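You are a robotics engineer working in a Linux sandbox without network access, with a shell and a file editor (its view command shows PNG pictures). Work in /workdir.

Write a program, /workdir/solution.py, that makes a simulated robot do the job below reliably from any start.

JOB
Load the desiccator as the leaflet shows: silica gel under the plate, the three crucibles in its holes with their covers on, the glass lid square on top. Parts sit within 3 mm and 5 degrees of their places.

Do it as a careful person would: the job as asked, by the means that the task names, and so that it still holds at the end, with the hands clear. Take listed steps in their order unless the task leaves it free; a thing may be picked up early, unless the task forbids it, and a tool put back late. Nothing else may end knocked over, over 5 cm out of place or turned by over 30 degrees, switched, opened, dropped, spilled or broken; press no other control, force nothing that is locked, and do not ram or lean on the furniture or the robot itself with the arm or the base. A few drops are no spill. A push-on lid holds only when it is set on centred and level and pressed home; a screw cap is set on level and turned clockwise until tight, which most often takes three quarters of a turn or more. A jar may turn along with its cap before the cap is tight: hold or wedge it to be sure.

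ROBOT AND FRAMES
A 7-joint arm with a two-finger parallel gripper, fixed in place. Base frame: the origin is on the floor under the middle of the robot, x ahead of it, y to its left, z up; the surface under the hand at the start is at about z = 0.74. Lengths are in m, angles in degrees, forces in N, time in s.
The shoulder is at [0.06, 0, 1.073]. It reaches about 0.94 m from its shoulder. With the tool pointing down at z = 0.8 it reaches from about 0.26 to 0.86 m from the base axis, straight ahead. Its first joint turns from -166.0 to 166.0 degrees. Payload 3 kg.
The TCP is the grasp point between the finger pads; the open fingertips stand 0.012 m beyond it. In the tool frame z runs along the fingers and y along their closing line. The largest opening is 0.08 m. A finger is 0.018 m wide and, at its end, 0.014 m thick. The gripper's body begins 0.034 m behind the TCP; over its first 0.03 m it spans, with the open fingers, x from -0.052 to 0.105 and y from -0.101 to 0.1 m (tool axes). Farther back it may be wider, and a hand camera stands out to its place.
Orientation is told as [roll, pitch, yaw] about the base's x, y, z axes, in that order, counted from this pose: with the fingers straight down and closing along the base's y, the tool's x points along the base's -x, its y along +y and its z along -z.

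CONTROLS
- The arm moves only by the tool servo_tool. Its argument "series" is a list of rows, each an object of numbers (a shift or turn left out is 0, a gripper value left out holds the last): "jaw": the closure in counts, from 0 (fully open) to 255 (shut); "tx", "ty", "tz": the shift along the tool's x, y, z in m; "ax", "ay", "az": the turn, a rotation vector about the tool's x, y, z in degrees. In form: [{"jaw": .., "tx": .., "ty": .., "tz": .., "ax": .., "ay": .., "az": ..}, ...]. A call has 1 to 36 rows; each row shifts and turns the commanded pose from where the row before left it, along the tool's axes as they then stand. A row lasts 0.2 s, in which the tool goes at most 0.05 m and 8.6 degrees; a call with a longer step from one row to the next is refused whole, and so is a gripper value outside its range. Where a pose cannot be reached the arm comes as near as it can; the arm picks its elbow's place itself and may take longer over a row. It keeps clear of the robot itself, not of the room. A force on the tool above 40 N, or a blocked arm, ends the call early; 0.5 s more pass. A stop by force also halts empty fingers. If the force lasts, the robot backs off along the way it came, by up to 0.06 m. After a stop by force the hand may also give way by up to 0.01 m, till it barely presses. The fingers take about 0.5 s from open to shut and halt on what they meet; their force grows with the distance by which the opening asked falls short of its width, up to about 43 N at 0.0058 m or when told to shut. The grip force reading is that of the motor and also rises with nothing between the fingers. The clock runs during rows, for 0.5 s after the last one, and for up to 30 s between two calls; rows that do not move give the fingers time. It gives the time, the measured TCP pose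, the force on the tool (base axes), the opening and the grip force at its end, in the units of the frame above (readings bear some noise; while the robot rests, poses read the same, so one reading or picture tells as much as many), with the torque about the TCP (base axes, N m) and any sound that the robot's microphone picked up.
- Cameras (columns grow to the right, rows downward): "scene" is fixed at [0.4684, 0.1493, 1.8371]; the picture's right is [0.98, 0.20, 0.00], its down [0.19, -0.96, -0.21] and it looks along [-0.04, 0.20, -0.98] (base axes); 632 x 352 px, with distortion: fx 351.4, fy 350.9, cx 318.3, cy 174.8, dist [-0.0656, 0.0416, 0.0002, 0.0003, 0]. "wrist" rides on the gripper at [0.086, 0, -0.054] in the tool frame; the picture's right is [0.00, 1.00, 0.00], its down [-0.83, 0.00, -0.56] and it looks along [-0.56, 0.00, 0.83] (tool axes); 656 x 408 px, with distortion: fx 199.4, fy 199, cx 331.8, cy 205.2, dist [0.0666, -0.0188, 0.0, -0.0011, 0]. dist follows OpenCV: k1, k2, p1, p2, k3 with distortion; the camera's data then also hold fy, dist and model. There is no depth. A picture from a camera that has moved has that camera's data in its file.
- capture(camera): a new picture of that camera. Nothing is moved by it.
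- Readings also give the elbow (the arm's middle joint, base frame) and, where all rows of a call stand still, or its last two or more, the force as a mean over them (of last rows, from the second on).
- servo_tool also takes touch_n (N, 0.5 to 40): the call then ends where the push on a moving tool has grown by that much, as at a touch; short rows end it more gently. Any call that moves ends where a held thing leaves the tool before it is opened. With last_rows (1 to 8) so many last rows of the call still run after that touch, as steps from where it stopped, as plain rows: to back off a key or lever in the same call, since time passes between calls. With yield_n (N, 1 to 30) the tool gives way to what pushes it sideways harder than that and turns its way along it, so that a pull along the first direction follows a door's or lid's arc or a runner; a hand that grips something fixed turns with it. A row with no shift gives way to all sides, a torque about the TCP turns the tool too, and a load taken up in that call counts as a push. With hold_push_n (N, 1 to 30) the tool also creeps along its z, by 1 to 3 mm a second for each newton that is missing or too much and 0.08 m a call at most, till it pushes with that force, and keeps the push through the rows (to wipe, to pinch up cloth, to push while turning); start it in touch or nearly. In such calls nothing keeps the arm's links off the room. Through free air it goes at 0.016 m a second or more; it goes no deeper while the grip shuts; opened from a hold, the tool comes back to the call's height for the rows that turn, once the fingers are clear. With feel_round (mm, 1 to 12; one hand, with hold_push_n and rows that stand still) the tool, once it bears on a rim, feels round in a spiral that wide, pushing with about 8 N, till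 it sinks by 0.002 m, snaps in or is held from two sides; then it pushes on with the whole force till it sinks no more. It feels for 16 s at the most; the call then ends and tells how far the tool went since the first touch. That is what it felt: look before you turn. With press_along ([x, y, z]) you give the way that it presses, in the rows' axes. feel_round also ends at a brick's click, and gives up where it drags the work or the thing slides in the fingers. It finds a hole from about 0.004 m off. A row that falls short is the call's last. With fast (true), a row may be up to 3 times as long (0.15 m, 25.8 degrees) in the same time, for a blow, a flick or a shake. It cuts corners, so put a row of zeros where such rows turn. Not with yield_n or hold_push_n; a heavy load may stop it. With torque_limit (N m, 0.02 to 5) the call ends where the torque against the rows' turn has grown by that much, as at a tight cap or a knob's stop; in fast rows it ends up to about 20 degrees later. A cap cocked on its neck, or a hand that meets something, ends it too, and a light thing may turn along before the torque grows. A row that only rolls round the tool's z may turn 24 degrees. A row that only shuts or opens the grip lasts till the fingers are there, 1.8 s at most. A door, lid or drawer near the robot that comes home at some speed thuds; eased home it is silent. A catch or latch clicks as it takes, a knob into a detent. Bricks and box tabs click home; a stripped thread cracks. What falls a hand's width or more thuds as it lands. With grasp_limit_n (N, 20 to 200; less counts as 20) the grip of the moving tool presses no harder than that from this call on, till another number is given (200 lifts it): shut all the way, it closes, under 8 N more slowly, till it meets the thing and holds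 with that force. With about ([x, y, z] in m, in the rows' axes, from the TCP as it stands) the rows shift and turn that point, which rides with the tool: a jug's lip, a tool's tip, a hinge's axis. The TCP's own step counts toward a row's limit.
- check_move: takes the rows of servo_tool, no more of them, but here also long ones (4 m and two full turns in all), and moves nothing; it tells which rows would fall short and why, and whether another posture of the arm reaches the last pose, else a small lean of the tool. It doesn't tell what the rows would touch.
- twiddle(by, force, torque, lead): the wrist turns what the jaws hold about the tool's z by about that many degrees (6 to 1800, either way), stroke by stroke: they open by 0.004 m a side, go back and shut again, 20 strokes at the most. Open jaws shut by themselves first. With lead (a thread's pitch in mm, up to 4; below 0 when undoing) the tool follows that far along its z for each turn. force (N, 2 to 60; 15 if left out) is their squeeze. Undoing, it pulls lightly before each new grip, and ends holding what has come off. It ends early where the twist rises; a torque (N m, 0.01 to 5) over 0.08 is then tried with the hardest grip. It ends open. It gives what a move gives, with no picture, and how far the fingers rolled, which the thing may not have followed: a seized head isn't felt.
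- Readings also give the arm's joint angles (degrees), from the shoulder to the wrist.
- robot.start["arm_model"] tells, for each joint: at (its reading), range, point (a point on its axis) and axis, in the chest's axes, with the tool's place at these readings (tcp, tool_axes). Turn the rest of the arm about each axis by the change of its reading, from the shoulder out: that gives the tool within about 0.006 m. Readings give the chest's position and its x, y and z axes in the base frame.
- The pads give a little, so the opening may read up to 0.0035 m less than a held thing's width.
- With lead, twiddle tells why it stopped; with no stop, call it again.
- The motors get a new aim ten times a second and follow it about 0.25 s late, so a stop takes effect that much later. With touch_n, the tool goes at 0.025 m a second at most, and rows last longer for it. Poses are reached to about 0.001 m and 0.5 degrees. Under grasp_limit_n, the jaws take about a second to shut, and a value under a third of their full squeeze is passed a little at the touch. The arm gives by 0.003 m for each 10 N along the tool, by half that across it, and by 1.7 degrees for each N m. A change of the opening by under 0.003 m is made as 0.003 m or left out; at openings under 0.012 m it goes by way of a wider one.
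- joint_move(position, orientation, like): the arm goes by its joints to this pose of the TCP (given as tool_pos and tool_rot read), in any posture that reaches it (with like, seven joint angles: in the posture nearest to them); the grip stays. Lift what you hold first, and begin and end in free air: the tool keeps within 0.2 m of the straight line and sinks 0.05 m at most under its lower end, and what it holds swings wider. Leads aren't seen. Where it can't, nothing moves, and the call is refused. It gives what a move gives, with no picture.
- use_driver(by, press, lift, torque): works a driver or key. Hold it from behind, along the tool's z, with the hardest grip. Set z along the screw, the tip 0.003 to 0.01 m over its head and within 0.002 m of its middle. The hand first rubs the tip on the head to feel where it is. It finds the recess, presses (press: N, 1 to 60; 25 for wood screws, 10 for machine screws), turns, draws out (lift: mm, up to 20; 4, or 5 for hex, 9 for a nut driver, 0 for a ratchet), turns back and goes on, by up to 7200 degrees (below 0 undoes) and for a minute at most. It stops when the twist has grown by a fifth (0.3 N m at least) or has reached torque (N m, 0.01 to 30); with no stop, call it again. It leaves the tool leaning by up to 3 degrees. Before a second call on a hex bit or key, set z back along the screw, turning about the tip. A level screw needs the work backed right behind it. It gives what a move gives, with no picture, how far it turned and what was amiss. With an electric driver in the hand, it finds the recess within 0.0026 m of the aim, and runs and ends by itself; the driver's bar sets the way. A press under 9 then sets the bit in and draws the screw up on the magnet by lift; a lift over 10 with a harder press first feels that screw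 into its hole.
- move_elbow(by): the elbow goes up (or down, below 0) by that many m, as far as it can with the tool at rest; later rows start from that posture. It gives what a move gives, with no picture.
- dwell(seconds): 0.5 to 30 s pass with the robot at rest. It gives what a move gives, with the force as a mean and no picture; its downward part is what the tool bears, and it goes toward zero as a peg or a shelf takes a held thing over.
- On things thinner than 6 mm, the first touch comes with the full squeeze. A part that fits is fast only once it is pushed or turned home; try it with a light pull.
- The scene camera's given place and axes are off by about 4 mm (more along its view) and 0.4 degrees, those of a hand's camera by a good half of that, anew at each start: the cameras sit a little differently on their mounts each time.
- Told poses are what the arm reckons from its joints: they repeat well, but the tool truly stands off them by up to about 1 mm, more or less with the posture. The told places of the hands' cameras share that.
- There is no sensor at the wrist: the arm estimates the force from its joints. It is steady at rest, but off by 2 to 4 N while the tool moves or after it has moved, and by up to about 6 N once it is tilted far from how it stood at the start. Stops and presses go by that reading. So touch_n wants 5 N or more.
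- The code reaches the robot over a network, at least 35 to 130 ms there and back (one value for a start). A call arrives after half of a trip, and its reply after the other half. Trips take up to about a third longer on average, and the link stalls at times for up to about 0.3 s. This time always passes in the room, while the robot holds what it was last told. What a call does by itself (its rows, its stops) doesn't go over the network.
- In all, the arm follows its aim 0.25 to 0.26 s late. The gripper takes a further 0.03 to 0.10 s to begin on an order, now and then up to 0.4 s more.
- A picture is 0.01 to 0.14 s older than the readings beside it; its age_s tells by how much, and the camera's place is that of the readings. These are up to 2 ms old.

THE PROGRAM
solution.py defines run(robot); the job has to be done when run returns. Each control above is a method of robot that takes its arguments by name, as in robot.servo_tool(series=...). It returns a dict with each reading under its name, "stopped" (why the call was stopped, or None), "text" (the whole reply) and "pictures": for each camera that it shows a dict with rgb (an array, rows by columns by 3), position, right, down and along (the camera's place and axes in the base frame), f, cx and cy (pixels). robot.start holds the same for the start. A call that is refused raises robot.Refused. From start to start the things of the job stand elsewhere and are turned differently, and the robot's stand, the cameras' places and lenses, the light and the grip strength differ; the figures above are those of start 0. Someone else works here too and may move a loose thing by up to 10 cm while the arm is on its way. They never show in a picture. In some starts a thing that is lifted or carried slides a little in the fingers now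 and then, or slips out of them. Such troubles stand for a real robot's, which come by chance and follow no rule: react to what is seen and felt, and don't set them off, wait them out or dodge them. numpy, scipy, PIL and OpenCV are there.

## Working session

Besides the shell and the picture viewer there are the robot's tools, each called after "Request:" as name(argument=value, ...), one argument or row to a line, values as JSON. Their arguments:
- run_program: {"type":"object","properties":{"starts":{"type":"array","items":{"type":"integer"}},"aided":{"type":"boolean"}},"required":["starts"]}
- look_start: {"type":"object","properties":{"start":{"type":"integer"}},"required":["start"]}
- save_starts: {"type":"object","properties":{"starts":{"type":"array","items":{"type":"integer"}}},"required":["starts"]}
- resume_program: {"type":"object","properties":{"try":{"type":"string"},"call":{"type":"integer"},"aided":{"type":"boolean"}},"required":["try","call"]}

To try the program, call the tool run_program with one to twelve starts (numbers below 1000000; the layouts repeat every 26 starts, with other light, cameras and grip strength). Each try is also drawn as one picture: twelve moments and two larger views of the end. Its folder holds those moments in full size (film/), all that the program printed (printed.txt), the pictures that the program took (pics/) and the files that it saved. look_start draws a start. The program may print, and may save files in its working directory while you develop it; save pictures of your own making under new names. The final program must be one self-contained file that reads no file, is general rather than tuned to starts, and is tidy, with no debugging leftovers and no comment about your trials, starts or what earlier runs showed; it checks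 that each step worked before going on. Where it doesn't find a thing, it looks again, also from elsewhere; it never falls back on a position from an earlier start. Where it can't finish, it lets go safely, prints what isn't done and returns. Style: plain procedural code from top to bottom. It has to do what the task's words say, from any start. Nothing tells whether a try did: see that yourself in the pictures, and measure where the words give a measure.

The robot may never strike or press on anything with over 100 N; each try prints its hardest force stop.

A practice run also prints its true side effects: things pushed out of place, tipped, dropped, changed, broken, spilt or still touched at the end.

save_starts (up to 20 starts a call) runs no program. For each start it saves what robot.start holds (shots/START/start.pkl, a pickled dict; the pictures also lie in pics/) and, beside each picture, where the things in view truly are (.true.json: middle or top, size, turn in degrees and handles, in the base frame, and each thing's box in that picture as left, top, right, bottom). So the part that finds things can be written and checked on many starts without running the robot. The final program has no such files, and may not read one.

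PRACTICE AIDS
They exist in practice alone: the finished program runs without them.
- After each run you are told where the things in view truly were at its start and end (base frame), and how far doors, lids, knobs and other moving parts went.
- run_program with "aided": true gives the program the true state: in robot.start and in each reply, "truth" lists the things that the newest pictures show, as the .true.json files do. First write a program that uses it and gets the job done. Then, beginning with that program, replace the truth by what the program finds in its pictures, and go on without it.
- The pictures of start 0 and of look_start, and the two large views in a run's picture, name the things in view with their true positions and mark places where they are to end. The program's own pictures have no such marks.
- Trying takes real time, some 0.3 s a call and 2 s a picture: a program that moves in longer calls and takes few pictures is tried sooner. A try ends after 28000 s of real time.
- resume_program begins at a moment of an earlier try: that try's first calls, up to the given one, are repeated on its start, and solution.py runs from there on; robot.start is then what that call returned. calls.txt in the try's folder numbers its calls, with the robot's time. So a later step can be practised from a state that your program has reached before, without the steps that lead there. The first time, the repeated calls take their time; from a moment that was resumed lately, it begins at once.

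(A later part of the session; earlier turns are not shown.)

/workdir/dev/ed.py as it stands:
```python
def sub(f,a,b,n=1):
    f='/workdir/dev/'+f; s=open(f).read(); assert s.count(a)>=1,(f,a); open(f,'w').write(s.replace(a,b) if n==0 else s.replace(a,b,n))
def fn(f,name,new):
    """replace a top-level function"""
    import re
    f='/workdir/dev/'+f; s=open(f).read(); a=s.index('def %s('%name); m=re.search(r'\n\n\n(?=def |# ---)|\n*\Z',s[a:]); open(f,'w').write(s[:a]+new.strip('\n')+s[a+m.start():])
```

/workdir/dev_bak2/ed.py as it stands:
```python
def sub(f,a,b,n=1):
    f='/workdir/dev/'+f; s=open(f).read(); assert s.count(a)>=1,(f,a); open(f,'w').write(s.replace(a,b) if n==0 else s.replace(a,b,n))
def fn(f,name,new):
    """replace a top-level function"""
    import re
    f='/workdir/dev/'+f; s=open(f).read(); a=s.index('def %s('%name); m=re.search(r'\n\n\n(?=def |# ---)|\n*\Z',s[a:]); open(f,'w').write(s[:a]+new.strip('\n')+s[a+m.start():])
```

```bash
cd /workdir; python3 /tmp/p.py; cat dev/e_task.py | sed -n 1,420p
```

```text
# ---------------------------------------------------------------- keeping track of the parts

def others_than(*parts):
    return [other for other in state["parts"] if not any(other is part for part in parts)]


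def set_pose(part, found):
    part.update(foot=found["foot"], axes=found["axes"])


def contents():
    """The parts that are in or on the bowl."""
    bowl = state["bowl"]
    return [part for part in others_than(bowl, state["held"]) if distance(part, bowl) < BOWL_INSIDE]


def loose_parts(*kinds):
    """The parts of some kinds that are not yet in the bowl."""
    return [part for part in state["parts"] if part["kind"] in kinds and distance(part, state["bowl"]) > BOWL_INSIDE]


def clear_height():
    """A height at which the empty hand passes over everything."""
    tops = [extent(part, UP) for part in others_than(state["held"])]
    return max([TABLE + BOWL_RIM] + tops) + 0.05


def look_from(point, swivel=0.0):
    axes = tool_axes(point, swivel)
    travel(np.asarray(point, float), axes, clear_height(), FULL_OPENING)
    if raise_elbow():
        travel(np.asarray(point, float), axes, clear_height())
    return look()


def look_down_on(part, swivel=0.0):
    return look_from([*part["foot"][:2], clear_height()], swivel)


def survey(offset):
    """Three pictures from high up, across the table that the fixed camera is aimed at."""
    camera = state["robot"].start["pictures"]["scene"]
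    place, along = np.array(camera["position"], float), np.array(camera["along"], float)
    state["middle"] = place + along * (TABLE - place[2]) / along[2]
    aim = bearing(state["middle"]) + offset
    angles = sorted([aim - 30.0, aim, aim + 30.0], reverse=bearing(state["point"]) > aim)
    state["survey"] = [look_from(state["shoulder"] * FLAT + 0.55 * direction(angle) + 1.05 * UP) for angle in angles]


def look_round(place, swivel=0.0):
    """A view of a place from a middling height."""
    outward = direction(bearing(place))
    radius = np.clip((place - state["shoulder"]) @ outward - 0.03, 0.35, 0.76)
    return look_from(state["shoulder"] * FLAT + radius * outward + max(TABLE + 0.19, clear_height()) * UP, swivel)


def hunt(kind, place, others):
    """Look for a part round a place, from up to four sides and first from that which faces away from the bowl.
    Unless it simply stands on the table, two views must agree on it. Returns it or None."""
    bowl = state["bowl"]
    away = (place - bowl["foot"]) * FLAT
    stances = [(place, 0.15, LYING_TILT, None)] if kind == "crucible" else []
    if np.linalg.norm(away) < 0.16:
        stances += [(bowl["foot"], 0.08, tilt, TABLE + height) for tilt, height in STANCES.get(kind, ())]
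    views, sightings = [], []
    for swivel in sorted((0.0, 90.0, -90.0, 180.0), key=lambda side: direction(bearing(place) + side) @ away):
        likely = [seen["foot"] for view, seen in sightings if clarity(view, seen, others) > 0.7]
        view = look_round(likely[-1] if likely else place, swivel)
        views.append(view)
        found = next(spot_in(view, kind, place, others), None)
        if found is not None and clarity(view, found, others) > SURE[kind] + 0.1:
            return found
        sightings += [] if found is None else [(view, found)]
        for middle, *stance in stances:
            sightings += [(view, seen) for seen in spot_in(view, kind, middle, others, *stance)]
        if kind in ("plate", "lid"):
            sightings += [(view, seen) for seen in spot_leaning(view, kind, bowl, others)]
        found = borne_out(sightings, views, others)
        if found is not None:
            return found
    return None


def find(kind, others):
    """Find a part that is none of the others, anywhere on the table. Returns it or None."""
    for offset, swivel in ((None, 0.0), (15.0, 50.0), (-15.0, -50.0), (45.0, 0.0), (-45.0, 0.0)):
        if offset is not None:
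            survey(offset)
        for candidate in search(state["survey"], kind, state["middle"], 0.6, others):
            for found in spot_in(look_round(candidate["foot"], swivel), kind, candidate["foot"], others):
                return found
        if kind == "crucible" and offset == 15.0:
            fallen = search(state["survey"], kind, state["middle"], 0.6, others, LYING_TILT)
            round_bowl = [state["bowl"]["foot"] + 0.12 * direction(angle) for angle in range(0, 360, 90)]
            for place in [part["foot"] for part in fallen] + round_bowl:
                found = hunt(kind, place, others)
                if found is not None:
                    return found
    return None


def find_bowl_again():
    """Find the bowl when it is not where it was thought to be. Returns False if it is nowhere to be seen."""
    bowl = state["bowl"]
    others = others_than(bowl, *contents())
    found = hunt("bowl", bowl["foot"], others) or find("bowl", others)
    if found is not None:
        follow_bowl(found, look_down_on(found))
    return found is not None


def find_again(part):
    """Find a part that is not where it was thought to be, and the small ones that it may have knocked.
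    Returns False if it is nowhere to be seen."""
    near = [other for other in loose_parts(*PORCELAIN) if other is not part and distance(other, part) < 0.12]
    view = look_round(part["foot"]) if near else None
    lost = [other for other in near if sight([view], other, others_than(other, part), 0.004) is None] + [part]
    while lost:
        kind, others = lost[0]["kind"], others_than(*lost)
        found = hunt(kind, lost[0]["foot"], others) or find(kind, others)
        if found is not None:
            set_pose(lost[0], found)
        del lost[0]
    return found is not None


def follow_bowl(found, view):
    """Take a new pose of the bowl; if it has been moved, what is in it has gone along and may have turned."""
    bowl, inside = state["bowl"], contents()
    shift = (found["foot"] - bowl["foot"]) * FLAT
    rest = others_than(bowl, *inside)

    def turned(part, angle):
        spin = turn(np.radians(angle) * UP)
        return new_part(part["kind"], found["foot"] + spin @ (part["foot"] + shift - found["foot"]), spin @ part["axes"])

    def fit(angle):
        trials = [turned(part, angle) for part in inside]
        return sum(match(view, trial, trials + rest) for trial in trials if trial["kind"] != "can")

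    angle = max(np.arange(-60, 60, 2.0), key=fit) if np.linalg.norm(shift) > 0.004 else 0.0
    for part in inside:
        set_pose(part, turned(part, angle))
    bowl["foot"] = bowl["foot"] + shift


def track_bowl(view):
    """Bring the bowl and what is in it up to date. Returns False if the view does not show it."""
    bowl = state["bowl"]
    found = sight([view], bowl, others_than(bowl), 0.008)
    if found is None:
        found = next(spot_in(view, "bowl", bowl["foot"], others_than(bowl, state["held"], *contents())), None)
    if found is not None:
        follow_bowl(found, view)
    return found is not None


def calibrate():
    """Measure how the hand's camera sits on its mount, from pictures all round the plate and one of the bowl."""
    parts = [state["plate"], state["bowl"]]
    parts[1]["foot"][2] = TABLE
    views = []
    for swivel, height, back in ((0, 0.17, 0.06), (-90, 0.12, -0.02), (0, 0.085, 0.0), (90, 0.12, 0.02),
                                 (180, 0.11, -0.03)):
        point = parts[0]["foot"] + height * UP
        views.append((look_from(point - back * direction(bearing(point) + swivel), swivel), 0))
    views.append((look_from(parts[1]["foot"] + 0.17 * UP), 1))
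    fitted = parts
    for _ in range(2):
        located = [locate([view], fitted[k], (), 0.012, 0.004, 0.7) for view, k in views]
        if any(score < SURE[found["kind"]] for found, score in located):
            return False
        fitted, misfits = solve_mount([(*views[k], found) for k, (found, _) in enumerate(located)], parts)
    if max(misfits) > 0.4:
        state["mount_error"] = np.zeros(6)
        return False
    for part, found in zip(parts, fitted):
        set_pose(part, levelled(found))
    return True


def take_stock():
    """Find all the parts and calibrate the camera. Returns what is amiss, or None."""
    survey(0.0)
    for kind, count in COUNTS.items():
        for _ in range(count):
            found = find(kind, state["parts"])
            if found is None:
                return f"a {kind} was not found"
            state["parts"].append(found)
            state[kind] = found
        if kind == "bowl":
            if not (calibrate() or any(find_again(state["plate"]) and find_bowl_again() and calibrate()
                                       for _ in range(2))):
                return "the camera could not be calibrated"
    state["first_places"] = np.array([part["foot"] for part in state["parts"]])
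    return None


# ---------------------------------------------------------------- planning a move

def place_of(part, target):
    """The part as it is to stand at a target: (support, point in its frame), or (None, point on the table)."""
    support, point = target
    return new_part(part["kind"], point if support is None else to_base(support, point), levelled(part)["axes"])


def release_place(part, target, lean):
    """Where a part is let go. The hand is wider than the bowl, so the can is let go a little over its floor."""
    place = place_of(part, target)
    if part["kind"] == "can" and target[0] is not None:
        place["foot"][2] = TABLE + BOWL_RIM + 0.0025 + 0.00045 * abs(lean) - 0.034 - GRIPS["can"]["height"]
    return place


def release_swivel(part, target, lean, blocked=()):
    opening = GRIPS[part["kind"]]["release"]
    return best_swivel(release_place(part, target, lean), lean, opening, others_than(part), blocked)


def plan_grip(part, target, blocked):
    """The (swivel, lean) of a grip with which a part can be taken and set at a target, or None."""
    plans = []
    for lean in LEANS:
        into_bowl = target[0] is not None and part["kind"] != "lid"
        if (into_bowl and abs(lean) > 10) or (plans and min(plans)[0] < abs(lean) / 3):
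            break
        take = best_swivel(part, lean, GRIPS[part["kind"]]["opening"], others_than(part), blocked)
        give = take and release_swivel(part, target, lean)
        if give:
            plans.append((take[0] + give[0] + abs(lean) / 3, take[1], lean))
    return min(plans)[1:] if plans else None


def free_spots(part):
    """Bare, flat places among the parts and within easy reach, as targets, the best first."""
    others = others_than(part)
    feet = state["first_places"]
    hull = cv2.convexHull(np.float32(feet[:, :2]))
    room = footprint(part) + (0.022 if has_fallen(part) else 0.012)
    disc = grid(room, 0.002)
    disc = disc[np.linalg.norm(disc, axis=1) < room]
    spots = []
    for point in feet.mean(0) * FLAT + TABLE * UP + grid(0.45, 0.015):
        spot = new_part(part["kind"], point)
        if (0.42 < np.linalg.norm((point - state["shoulder"])[:2]) < 0.77
                and cv2.pointPolygonTest(hull, tuple(map(float, point[:2])), True) > -0.04
                and min(distance(spot, other) - footprint(other) for other in others) > room + 0.008):
            edges = [sample(view["light"]["edges"], project(view, point + disc)[None])[0]
                     for view in state["survey"] if in_sight(view, point + disc).all()]
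            if edges:
                roughness = np.percentile(np.mean([(found ** 2).sum(1) for found in edges], axis=0), 97)
                if roughness < 0.5:
                    spots.append((roughness + 0.3 * distance(spot, part), point))
    chosen = []
    for _, point in sorted(spots, key=lambda entry: entry[0]):
        if all(np.linalg.norm(point - other) > 0.025 for other in chosen):
            chosen.append(point)
    return [(None, point) for point in chosen]


def plan_stopover(part, target, blocked):
    """For a part that needs a new grip on its way: a place to set it down and the grip to get it there."""
    for spot in free_spots(part)[:40]:
        plan = plan_grip(part, spot, blocked)
        before = dict(part)
        set_pose(part, place_of(part, spot))
        onward = plan and plan_grip(part, target, ())
        set_pose(part, before)
        if onward:
            return spot, plan
    return None, None


def fallen_grips(part):
    """Poses (cost, point, axes, opening) of the hand round a crucible that has fallen over: across its
    mouth, or, where there is no room for that, any way round its middle."""
    others = [other for other in others_than(part) if distance(other, part) < 0.3]
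    middle, axis = middle_of(part), part["axes"][:, 2]
    floor = max(-extent(part, -UP), TABLE if middle[2] < TABLE + BOWL_LEDGE else TABLE + BOWL_LEDGE + PLATE_TOP)
    across = np.degrees(np.arctan2(axis[1], axis[0])) - bearing(middle)
    grips = []
    for swivel in np.arange(SWIVEL_RANGE[0] + (across - SWIVEL_RANGE[0]) % 15.0, SWIVEL_RANGE[1], 15.0):
        closing = tool_axes(middle, swivel)[:, 1]
        left, right = extent(part, closing), -extent(part, -closing)
        centre = middle + closing * ((left + right) / 2 - middle @ closing)
        opening, askew = left - right + 0.013, abs(closing @ axis)
        hand = hand_points(opening)
        for lean in RIGHTING_LEANS:
            axes = tool_axes(middle, swivel, lean)
            tips = 0.012 * abs(axes[2, 2]) + 0.009 * abs(axes[2, 0])
            aims = [(3.0, centre), (4.0, centre - 0.007 * axes[:, 2] * FLAT)]
            if askew < 0.05:
                aims.append((0.0, to_base(part, (SOLIDS["crucible"][0][2] - 0.002) * UP)))
            for cost, aim in aims:
                point = aim * FLAT + max(aim[2] + 0.002, floor + tips + 0.0085) * UP
                gap = room_at(point, axes, hand, others)
                if gap > 0.001:
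                    cost += 6.0 * askew * (1.0 - askew ** 2) + 0.01 / min(gap, 0.01) + abs(lean) / 40
                    grips.append((cost, point, axes, opening))
    return grips


def plan_righting(part):
    """For a crucible that has fallen over: the hand's opening and its poses to take the crucible and to set
    it down upright, or else on its side where it is easier to take. Returns None if there are none."""
    options = []
    for cost, point, axes, opening in fallen_grips(part):
        for lean in RIGHTING_LEANS:
            tilt = tilt_of(dict(axes=tool_axes(point, 0.0, lean) @ axes.T @ part["axes"]))
            if tilt < 18.0 or abs(tilt - LYING_TILT) < 25.0:
                rest = tilt / 6 if tilt < 18.0 else 20.0 + abs(tilt - LYING_TILT) / 6
                options.append((cost + abs(lean) / 40 + rest, point, axes, opening, lean))
    others, spots = others_than(part), free_spots(part)[:12]
    for _, point, axes, opening, lean in sorted(options, key=lambda option: option[0]):
        hand, choices = hand_points(opening), []
        for _, spot in spots:
            for swivel in np.arange(SWIVEL_RANGE[0], SWIVEL_RANGE[1] + 1, 30.0):
                goal_axes = tool_axes(spot, swivel, lean)
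                change = goal_axes @ axes.T
                place = resting(part["kind"], spot, change @ part["axes"])
                goal = place["foot"] + change @ (point - part["foot"])
                if room_at(goal + 0.003 * UP, goal_axes, hand, others) > 0.003:
                    room = min(distance(place, other) - footprint(other) for other in others)
                    away = (place["axes"][:, 2] - goal_axes[:, 2]) @ direction(bearing(spot))
                    choices.append((away - 20.0 * room, goal, goal_axes))
        if choices:
            return opening, (point, axes), min(choices, key=lambda choice: choice[0])[1:]
    return None


# ---------------------------------------------------------------- taking up and setting down

def note_hold(pose):
    """Keep the held part's pose in the tool frame."""
    state["hold"] = (state["axes"].T @ (pose["foot"] - state["point"]), state["axes"].T @ pose["axes"])


def holding():
    """Whether the part is still in the fingers; its pose is carried along with the hand."""
    part = state["held"]
    if part is None:
        return False
    offset, axes = state["hold"]
    part.update(foot=state["point"] + state["axes"] @ offset, axes=state["axes"] @ axes)
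    least, most = state["hold_widths"]
    if not least < state["width"] < most or state["reply"]["grip_force"] < 5.0:
        state["held"] = None
    return state["held"] is not None


def watch_hold(view):
    """Allow for a part having slid or swung in the fingers."""
    part = state["held"]
    found, score = held_pose(view, part)
    if score < 0.35:
        return
    middle = SOLIDS[part["kind"]][-1][2] * (1.0 if part["kind"] == "crucible" else 0.5) * UP
    shift = to_base(found, middle) - to_base(part, middle)
    swung = angle_between(found, part) > SWING_SEEN[part["kind"]]
    if np.linalg.norm(shift * FLAT) > 0.0035 or (swung and part["kind"] != "crucible"):
        set_pose(part, found)
    else:
        axes = found["axes"] if swung else part["axes"]
        part.update(foot=to_base(part, middle) - axes @ middle + shift * UP * (abs(shift[2]) > 0.002), axes=axes)
    note_hold(part)


def come_over(part, swivel, lean):
    """Bring the open hand over a part and look at it. Returns its pose, or None if it is not there."""
    point, axes = grip_pose(part, swivel, lean)
    travel(point + 0.05 * UP, axes, clear_height(), GRIPS[part["kind"]]["opening"])
    state["view_over"] = look()
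    return sight([state["view_over"]], part, others_than(part), 0.010)


def grasp(part, swivel, lean, blocked):
    """Go down round a part and shut the fingers on it. Returns False if it is not in the hand after that."""
    grip, others = GRIPS[part["kind"]], others_than(part)
    point, axes = grip_pose(part, swivel, lean)
    if not move(point, axes, step=0.005, touch=7.0) and state["point"][2] > point[2] + 0.0015:
        blocked.append(swivel)
        return False
    view = look()
    found, score = locate([view], part, others, 0.006, 0.0003, 0.3)
    hidden = len(outline(view, part, others)[0]) < 0.5 * len(outline(view, part)[0])
    if not hidden and (score < 0.4 or distance(found, part) > 0.003):
        found = locate([state["view_over"], view], part, others, 0.006, 0.004, 0.3)[0]
        if match(view, found, others) < 0.4 or distance(found, part) > 0.006:
            return False
        set_pose(part, found)
        move(*grip_pose(part, swivel, lean), step=0.002, touch=7.0)
    closing = state["axes"][:, 1]
    middle = to_base(part, grip["height"] * UP)
    note_hold(new_part(part["kind"], part["foot"] + closing * ((state["point"] - middle) @ closing), part["axes"]))
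    set_jaws(0.0, grip["force"])
    state.update(held=part, hold_widths=(grip["width"] - 0.004, grip["width"] + 0.004))
    return holding()


def pick_up(part, swivel, lean, blocked):
    """Take a part and lift it. Returns False if it is not in the hand after that."""
    if grasp(part, swivel, lean, blocked):
        move(within_reach(state["point"] + 0.015 * UP - 0.015 * state["axes"][:, 2], state["axes"]), step=0.015)
    return holding()


def set_upright(crucible, swivel, lean, blocked):
    """Right a crucible that leans in its hole, without lifting it."""
    pivot = to_base(crucible, CRUCIBLE_PIVOT * UP)
    if grasp(crucible, swivel, lean, blocked):
        upright = new_part("crucible", pivot - CRUCIBLE_PIVOT * UP)
        point, axes = hand_pose_for(upright, swivel, lean)
        move(point + 0.0005 * UP, axes, step=0.001)
        move(point - 0.004 * UP, axes, step=0.003, touch=6.0)
        press_home(point)
        holding()
    state["held"] = None
```

```bash
cd /workdir; cat dev/e_task.py | sed -n 420,800p; cat dev/z_dev.py
```

```text
    state["held"] = None
    set_jaws(GRIPS["crucible"]["release"])


def right_fallen(part):
    """One go at standing a fallen crucible up, or at bringing it where that can be done.
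    Returns False if there is no way to."""
    survey(0.0)
    plan = plan_righting(part)
    if plan is None:
        return False
    opening, (point, axes), (goal, goal_axes) = plan
    travel(point + 0.05 * UP, axes, clear_height(), opening)
    found = sight([look()], part, others_than(part), 0.006)
    shift = np.zeros(3)
    if found is not None and angle_between(found, part) < 15.0:
        shift = (middle_of(found) - middle_of(part)) * FLAT
        part["foot"] = part["foot"] + shift
    move(point + shift, axes, step=0.005, touch=7.0)
    if state["point"][2] < point[2] + 0.005:
        note_hold(part)
        set_jaws(0.0, GRIPS["crucible"]["force"])
        state.update(held=part, hold_widths=(0.018, 0.054))
    if holding() and move(within_reach(state["point"] + 0.01 * UP - 0.03 * axes[:, 2], axes), step=0.015) and holding():
        if travel(goal + 0.02 * UP, goal_axes, CARRY_HEIGHT + 0.045) and holding():
            move(goal - 0.003 * UP, step=0.003, touch=6.0)
    if holding():
        move(state["point"] * FLAT + (goal[2] - 0.003) * UP, step=0.003, touch=6.0)
    holding()
    state["held"] = None
    set_jaws(opening)
    rise(clear_height(), step=0.015)
    return True


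def hand_pose_for(place, swivel, lean):
    """The pose of the TCP at which the held part stands upright at a place."""
    offset, part_axes = state["hold"]
    axes = tool_axes(place["foot"], swivel, lean)
    axes = turn_onto(axes @ part_axes[:, 2], UP) @ axes
    return place["foot"] - axes @ offset, axes


def track_support(view, support):
    """Bring the pose of what a part is to rest on up to date. Returns False if the bowl is not seen."""
    if not track_bowl(view):
        return False
    if support is not state["bowl"]:
        found, score = locate([view], support, others_than(support), 0.004, 0.0003, 0.1)
        if score > SURE[support["kind"]] and distance(found, support) < 0.005:
            set_pose(support, found)
    return True


def press_home(aim):
    """Press the held part lightly into its seat; under that load the arm gives a little outwards."""
    move(aim * FLAT - 0.0007 * direction(bearing(aim)) + (state["point"][2] - 0.003) * UP, step=0.002)


def tip_in(place, point, axes):
    """Bring a crucible into its hole with its foot swung outwards and then right it, so that the foot
    comes down beside the can and not on it. Returns False if it does not go in."""
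    outward = (place["foot"] - state["plate"]["foot"]) * FLAT
    pivot = to_base(place, CRUCIBLE_PIVOT * UP)
    for angle in (8.0, 6.0, 3.0):
        swing = turn(np.cross(outward / np.linalg.norm(outward), UP) * np.radians(angle))
        tipped = pivot + swing @ (point - pivot) + 0.001 * UP
        if reachable(tipped + 0.01 * UP, swing @ axes):
            break
    for goal, goal_axes in ((point + 0.009 * UP, axes), (tipped, swing @ axes)):
        move(goal, goal_axes, step=0.003, touch=6.0)
        if state["point"][2] > goal[2] + 0.004:
            return False
    move(point + 0.0005 * UP, axes, step=0.001)
    return True


def lower(part, target, swivel, lean):
    """Lower the held part to its target. Returns False if something is not as expected on the way."""
    place = release_place(part, target, lean)
    point, axes = hand_pose_for(place, swivel, lean)
    near = max(point[2] + 0.02, TABLE + 0.10)
    if part["kind"] == "plate":
        near = max(near, point[2] - place["foot"][2] + TABLE + BOWL_RIM + 0.006)
    if not move([*point[:2], near], axes, step=0.005, touch=8.0):
        return False
    view = look()
    if not holding():
        return False
    if target[0] is not None:
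        found, score = locate([view], state["bowl"], others_than(state["bowl"]), 0.006, 0.0002, 0.1)
        if score < 0.25 or distance(found, state["bowl"]) > 0.003:
            return False
    watch_hold(view)
    point, axes = hand_pose_for(place, swivel, lean)
    if place["foot"][2] > place_of(part, target)["foot"][2] + 0.005:
        point[2] = place["foot"][2] + GRIPS[part["kind"]]["height"]
        return move(point, axes, step=0.003, touch=6.0)
    if part["kind"] == "crucible" and target[0] is not None and not tip_in(place, point, axes):
        return False
    move(point - 0.003 * UP, axes, step=0.003, touch=6.0)
    if state["point"][2] > point[2] + (0.005 if target[0] is not None else 0.007):
        return False
    if part["kind"] in PORCELAIN and target[0] is not None:
        press_home(point)
    return True


def put_down(part, target, lean):
    """Carry the held part to a target and let it go there. Returns False if it was lost or is still held."""
    blocked = []
    for _ in range(5):
        choice = release_swivel(part, target, lean, blocked)
        if choice is None:
            return False
        aimed = place_of(part, target)
        over = new_part(part["kind"], aimed["foot"] * FLAT + CARRY_HEIGHT * UP)
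        point, axes = hand_pose_for(over, choice[1], lean)
        travel(point, axes, point[2])
        view = look()
        if not holding():
            return False
        watch_hold(view)
        if target[0] is not None and not track_support(view, target[0]):
            return False
        if distance(place_of(part, target), aimed) < 0.005 and lower(part, target, choice[1], lean) and holding():
            state["held"] = None
            set_jaws(GRIPS[part["kind"]]["release"])
            part["foot"][2] = min(part["foot"][2], max(aimed["foot"][2], TABLE + TRAY_FLOOR / 2))
            return True
        if not holding():
            return False
        if distance(place_of(part, target), aimed) < 0.005:
            blocked.append(choice[1])
    return False


def open_and_rise(opening):
    """Let go of what is in the hand, where it is, and lift the hand clear."""
    holding()
    state["held"] = None
    set_jaws(max(state["width"], opening))
    rise(clear_height(), step=0.015)


def set_down_here():
    """Lower the held part, if any, until it rests on something, and let it go."""
    if holding():
        move(state["point"] - (-extent(state["held"], -UP) - TABLE + 0.003) * UP, step=0.004, touch=6.0)
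    open_and_rise(min(state["width"] + 0.012, FULL_OPENING))


def let_go(part, source, lean):
    """Set a part that is still in the hand back on the table, and lift the open hand clear."""
    for spot in [source] + free_spots(part)[:3] if holding() else ():
        if holding() and put_down(part, spot, lean):
            break
    set_down_here()


def is_seated(part, target, strict=False):
    """Look whether a part sits at its target; in doubt, from a second side too. A crucible that is
    upright and at the right depth is centred by its hole, wherever the plate has shifted within its play."""
    most_gap, most_tilt = (0.0022, 2.5) if strict else (0.0027, 4.0)
    weights = [0.35, 0.35, 1.0] if part["kind"] == "crucible" else 1.0
    rise(clear_height(), step=0.015)
    views = []
    for side in (0.0, 80.0):
        swivel = swivel_of(state["point"], state["axes"])
        at_hand = not side and np.linalg.norm((state["point"] - part["foot"])[:2]) < 0.02
        views.append(look() if at_hand else look_down_on(part, side if swivel < 40.0 else 0.0))
        if part["kind"] != "lid":
            track_bowl(views[-1])
        place = place_of(part, target)
        found = sight(views, place, others_than(part), 0.008, 0.0007 if len(views) == 1 else 0.002)
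        if found is not None:
            set_pose(part, found)
            gap = np.linalg.norm((middle_of(found) - middle_of(place)) * weights)
            if gap < (most_gap if side else 0.0018) and tilt_of(found) < (most_tilt if side else 2.5):
                set_pose(part, locate(views, levelled(dict(found, foot=found["foot"] * FLAT + place["foot"] * UP)),
                                      others_than(part), 0.002, 0.0001, 0.1)[0])
                print(f"{part['kind']} seated, {1000 * distance(part, place):.1f} mm off")
                return True
    return False


def slide_can(can, target):
    """Slide the can towards its place on the bowl's floor, where the fingers cannot get round it: the
    open hand is rolled so that one fingertip presses on the can's top. Returns False if there is no room."""
    offset = (place_of(can, target)["foot"] - can["foot"]) * FLAT
    way = offset / np.linalg.norm(offset)
    stroke = way * min(np.linalg.norm(offset) + 0.0003, 0.015)
    top = to_base(can, SOLIDS["can"][0][2] * UP)
    hand = hand_points(FULL_OPENING)
    choices = []
    for side in (-1, 1):
        swivel = swivel_of(top, np.column_stack([way, side * way, UP]))
        for roll in (12.0, 15.0, 18.0, 21.0) if SWIVEL_RANGE[0] <= swivel <= SWIVEL_RANGE[1] else ():
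            axes = turn(np.cross(UP, way) * np.radians(roll)) @ tool_axes(top, swivel)
            for behind in np.arange(0.004, 0.0161, 0.002):
                point = top - behind * way - axes @ [0.0, side * (FULL_OPENING / 2 + 0.014), 0.012]
                gap = min(room_at(point + shift, axes, hand, others_than(can)) for shift in (0 * way, stroke, 0.06 * UP))
                if gap > 0.002:
                    choices.append((min(gap, 0.006) - 2e-6 * abs(swivel) + 0.01 * behind, point, axes))
    if not choices:
        return False
    _, point, axes = max(choices, key=lambda choice: choice[0])
    travel(point + 0.06 * UP, axes, clear_height() + 0.02, FULL_OPENING)
    found, score = locate([look()], state["bowl"], others_than(state["bowl"]), 0.006, 0.0002, 0.1)
    if score > 0.25 and distance(found, state["bowl"]) < 0.003:
        move(point + 0.008 * UP, axes, step=0.005, touch=8.0)
        if state["point"][2] < point[2] + 0.010:
            move(point - 0.006 * UP, axes, step=0.002, touch=8.0)
        if state["point"][2] < point[2] + 0.003:
            move(state["point"] - 0.001 * UP, step=0.001)
            move(state["point"] + stroke - 0.0005 * UP, step=0.003)
            can["foot"] = can["foot"] + stroke
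    rise(clear_height() + 0.02, step=0.015)
    return True


def draw_nearer(can):
    """Draw the can in with the tips of the shut fingers, where it stands too far out to be gripped.
    Returns False if they do not reach it either."""
    outward = direction(bearing(can["foot"]))
    top = to_base(can, SOLIDS["can"][0][2] * UP)
    axes = tool_axes(top, 180.0, -48.0)
    tip = axes @ [-0.009, 0.0, 0.012]
    point = within_reach(top - 0.010 * outward - 0.002 * UP - tip, axes)
    hand, stroke = hand_points(0.0), -0.045 * outward
    room = min(room_at(point + shift, axes, hand, others_than(can)) for shift in (0 * stroke, stroke))
    if (top - point - tip) @ outward > footprint(can) - 0.001 or room < 0.002:
        return False
    travel(point + 0.03 * UP, axes, clear_height(), 0.0)
    found = sight([look()], can, others_than(can), 0.006)
    if found is not None and distance(found, can) < 0.006:
        move(point - 0.003 * UP, axes, step=0.002, touch=6.0)
        move(state["point"] - 0.0015 * UP, step=0.001)
        move(state["point"] + stroke - 0.001 * UP, step=0.004)
        can["foot"] = can["foot"] + stroke
    rise(clear_height(), step=0.015)
    return True


def retrieve(part, target):
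    """Find a part after it was missed, slipped or did not seat. Returns False if it is nowhere to be seen."""
    bowl = state["bowl"]
    if distance(part, bowl) < footprint(bowl) + 0.02:
        view = look_down_on(bowl)
        if not track_bowl(view):
            if not find_bowl_again():
                return False
            view = look_down_on(bowl)
        found = sight([view], place_of(part, target) if part["kind"] == "can" else part, others_than(part), 0.03)
        if found is not None and distance(found, bowl) < footprint(bowl) and not has_fallen(found):
            set_pose(part, found)
            return True
    return find_again(part)


def carry(part, target, blocked):
    """One go at taking a part to its target, or part of the way. Returns False if there is no way to."""
    for most_turn in (3.0, 5.0, 10.0):
        stop, plan = target, plan_grip(part, target, blocked)
        if plan is None:
            stop, plan = plan_stopover(part, target, blocked)
        if plan is None:
            return part["kind"] == "can" and draw_nearer(part)
        found = come_over(part, *plan)
        if found is None:
            return True
        as_planned = distance(found, part) < 0.006 and angle_between(found, part) < most_turn
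        set_pose(part, found)
        if as_planned:
            break
    source = (None, part["foot"].copy())
    offset = part["foot"] - place_of(part, target)["foot"]
    if as_planned and part["kind"] == "crucible" and np.linalg.norm(offset) < 0.008:
        set_upright(part, *plan, blocked)
    elif as_planned and not (pick_up(part, *plan, blocked) and put_down(part, stop, plan[1])):
        still_held = holding()
        let_go(part, source, plan[1])
        return not still_held or find_bowl_again()
    return True


def load(part, target):
    """Bring a part to its target, again if need be, at first aiming well within the tolerance.
    Returns whether it sits there."""
    blocked, misses = [], 0
    for _ in range(16):
        if part["kind"] == "can" and distance(part, state["bowl"]) < BOWL_INSIDE:
            going = slide_can(part, target)
        elif has_fallen(part):
            going = right_fallen(part)
        else:
            going = carry(part, target, blocked)
        if distance(part, place_of(part, target)) < 0.007 and not has_fallen(part):
            if is_seated(part, target, strict=going and misses < 3):
                return True
            misses += 1
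        if not going or not retrieve(part, target):
            return False
        if distance(part, place_of(part, target)) < 0.0018 and is_seated(part, target, strict=True):
            return True
    return False


# ---------------------------------------------------------------- the job

def load_any(kind, target):
    """Bring one of the loose parts of a kind to a target: first those that the arm has to stretch for, as
    they need most room in the bowl, then the nearest. Returns the part, or None."""
    def rank(part):
        return reachable(*grip_pose(levelled(part), 0.0, 0.0)), distance(part, state["bowl"])

    for part in 2 * sorted(loose_parts(kind), key=rank):
        if load(part, target):
            return part
        if distance(part, state["bowl"]) < BOWL_INSIDE:
            break
    return None


def load_set(kind, targets):
    """Bring a part of a kind to each target, then check that the later ones have not upset the earlier.
    Returns the parts, or None."""
    parts = []
    for target in targets:
        parts.append(load_any(kind, target))
        if parts[-1] is None:
            return None
    for part, target in zip(parts[:-1], targets):
        if not is_seated(part, target) and not (retrieve(part, target) and load(part, target)):
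            return None
    return parts


def load_all():
    """Load the parts in the leaflet's order. Returns what is amiss, or None."""
    bowl, plate = state["bowl"], state["plate"]
    if not load(state["can"], (bowl, BOWL_FLOOR * UP)):
        return "the silica gel is not in its place"
    if not load(plate, (bowl, BOWL_LEDGE * UP)):
        return "the plate is not on its ledge"
    holes = sorted(hole_places(), key=lambda hole: -np.linalg.norm(to_base(plate, hole) - state["shoulder"]))
    crucibles = load_set("crucible", [(plate, hole - CRUCIBLE_SINK * UP) for hole in holes])
    if crucibles is None:
        return "a crucible is not in its hole"
    mouth = (SOLIDS["crucible"][0][2] - COVER_SINK) * UP
    if load_set("cover", [(crucible, mouth) for crucible in crucibles]) is None:
        return "a cover is not on its crucible"
    if not load(state["lid"], (bowl, BOWL_RIM * UP)):
        return "the lid is not on the bowl"
    return None


def run(robot):
    shoulder = np.add(robot.start["chest position"], robot.start["arm_model"]["point"][1])
    state.update(robot=robot, shoulder=shoulder, mount_error=np.zeros(6), mounts=[], parts=[], held=None)
    take_reading(robot.start)
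    amiss = take_stock() or load_all()
    rise(clear_height())
    park = state["shoulder"] * FLAT + 0.5 * direction(bearing(state["point"])) + 1.05 * UP
    move(park, tool_axes(park))
    print("The desiccator is loaded." if amiss is None else f"Not done: {amiss}, nor are the steps after that.")


# ---- development tail
import pickle as _pk, time as _tm, traceback as _tb
_LOG=open('log.txt','w'); _REC=[]; _D=[0]; _T=[[]]
_print=print
def _fmt(x):
    if isinstance(x,dict) and 'foot' in x:
        t=[q for q in _T[0] if q['name'].split()[-1]==x['kind']]; e=''
        if t:
            c=to_base(x,UP*t[0]['size'][2]/2); q=min(t,key=lambda q:np.linalg.norm(c-q['centre'])); e=' err%s t%d'%(np.round((c-q['centre'])*1000).astype(int).tolist(),q['tilt'])
        return '<%s %s %.0f%s>'%(x['kind'],np.round(x['foot']*1000,1).tolist(),tilt_of(x),e)
    if isinstance(x,dict): return 'V'
    if isinstance(x,np.ndarray): return str(np.round(x,4).tolist()) if x.ndim==1 else 'M'
    if isinstance(x,(list,tuple)): return '('+' '.join(map(_fmt,x))+')' if len(x)<4 and (not x or not isinstance(x[0],dict) or isinstance(x,tuple)) else '[%d]'%len(x)
    if isinstance(x,(float,np.floating)): return '%.4g'%x
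    return str(x)
def _log(*a): _LOG.write(' '*_D[0]+' '.join(map(str,a))+'\n'); _LOG.flush()
def print(*a): _log('##',*a)
def _wrap(name,enter):
    f=globals()[name]
    def g(*a,**k):
        if enter: _log('>',name,*map(_fmt,a)); _D[0]+=1
        try: r=f(*a,**k)
        finally:
            if enter: _D[0]-=1
        if enter: _log('<',name,_fmt(r),'t=%.0f'%state['reply']['t'])
        elif name=='move':
            if not r or np.linalg.norm(state['point']-a[0])>0.003: _log('move',_fmt(np.array(a[0])),'at',_fmt(state['point']),str(state['reply']['stopped'])[:60],state['reply']['force'],state['width'])
        elif name=='raise_elbow':
            if r: _log(name,state['reply']['joint angles'],state['reply']['text'][:100])
        elif name=='watch_hold': _log(name,_fmt(state['held']),_fmt(state['hold'][0]),state['width'],state['reply']['grip_force'])
        elif name=='press_home': _log(name,_fmt(a[0]),_fmt(state['point']),state['reply']['force'])
        elif name=='solve_mount': _log(name,np.round(r[1],2),_fmt(state['mount_error']))
        else: _log(name,_fmt(r))
        return r
    globals()[name]=g
for _n in 'hunt find find_again calibrate come_over pick_up put_down lower let_go is_seated retrieve load plan_stopover slide_can set_upright right_fallen draw_nearer find_bowl_again'.split(): _wrap(_n,True)
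for _n in 'raise_elbow borne_out move locate held_pose watch_hold plan_grip solve_mount press_home'.split(): _wrap(_n,False)
class _R:
    def __init__(s,r): s.r=r; s.start=r.start; s.Refused=r.Refused; s.n=0
    def __getattr__(s,n):
        def g(**k):
            r=getattr(s.r,n)(**k); s.n+=1
            if n=='capture':
                _T[0]=r.get('truth',[]); _log('pic',len(_REC),'call',s.n)
                _REC.append(dict(tag=str(len(_REC)),pic=r['pictures'][k['camera']],r={a:b for a,b in state['reply'].items() if a!='pictures'},truth=_T[0],cal=state['mount_error'],parts=_pk.loads(_pk.dumps(state['parts']))))
            else:
                for l in r['text'].split('\n'):
                    if 'sound' in l or 'hear' in l or 'thud' in l: _log('SOUND',l[:100])
            return r
        return g
def _end(robot):
    T={}
    for o in _REC[-8:]+[dict(truth=robot.capture(camera='scene').get('truth',[]))] if _T[0] else ():
        for x in o['truth']:
            if x['name'].split()[-1] in COUNTS:
                for k in [k for k,y in T.items() if y['name']==x['name'] and (COUNTS[x['name'].split()[-1]]==1 or np.linalg.norm(np.subtract(y['centre'],x['centre']))<0.02)]: del T[k]
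                T[id(x)]=x
    b=[x for x in T.values() if x['name'].endswith('bowl')]
    if b: _print(' '.join('%s %.1f/%d'%(x['name'].split()[-1][:3],1000*np.linalg.norm(np.subtract(x['centre'],b[0]['centre'])[:2]),x['tilt']) for x in sorted(T.values(),key=lambda x:x['name']) if x is not b[0]))
_run=run
def run(robot):
    t=_tm.process_time()
    try: _run(_R(robot))
    except Exception: _log(_tb.format_exc()); _print(_tb.format_exc())
    finally:
        for o in _REC: o['pic']=dict(o['pic'],rgb=cv2.imencode('.webp',o['pic']['rgb'],[cv2.IMWRITE_WEBP_QUALITY,101])[1])
        _pk.dump(_REC,open('views.pkl','wb'))
    _end(robot)
    L=open('log.txt').read().split('\n')
    _print('cpu %.0f'%(_tm.process_time()-t),'pics',len(_REC),' '.join('%s:%d'%(k,sum('> '+k in l for l in L)) for k in ('pick_up','set_upright','slide_can','find_again','hunt','find_bowl','let_go','right_fallen','draw_nearer') if '> '+k in ''.join(L)),[l.strip()[3:] for l in L if l.strip().startswith('##')][-1:])
```

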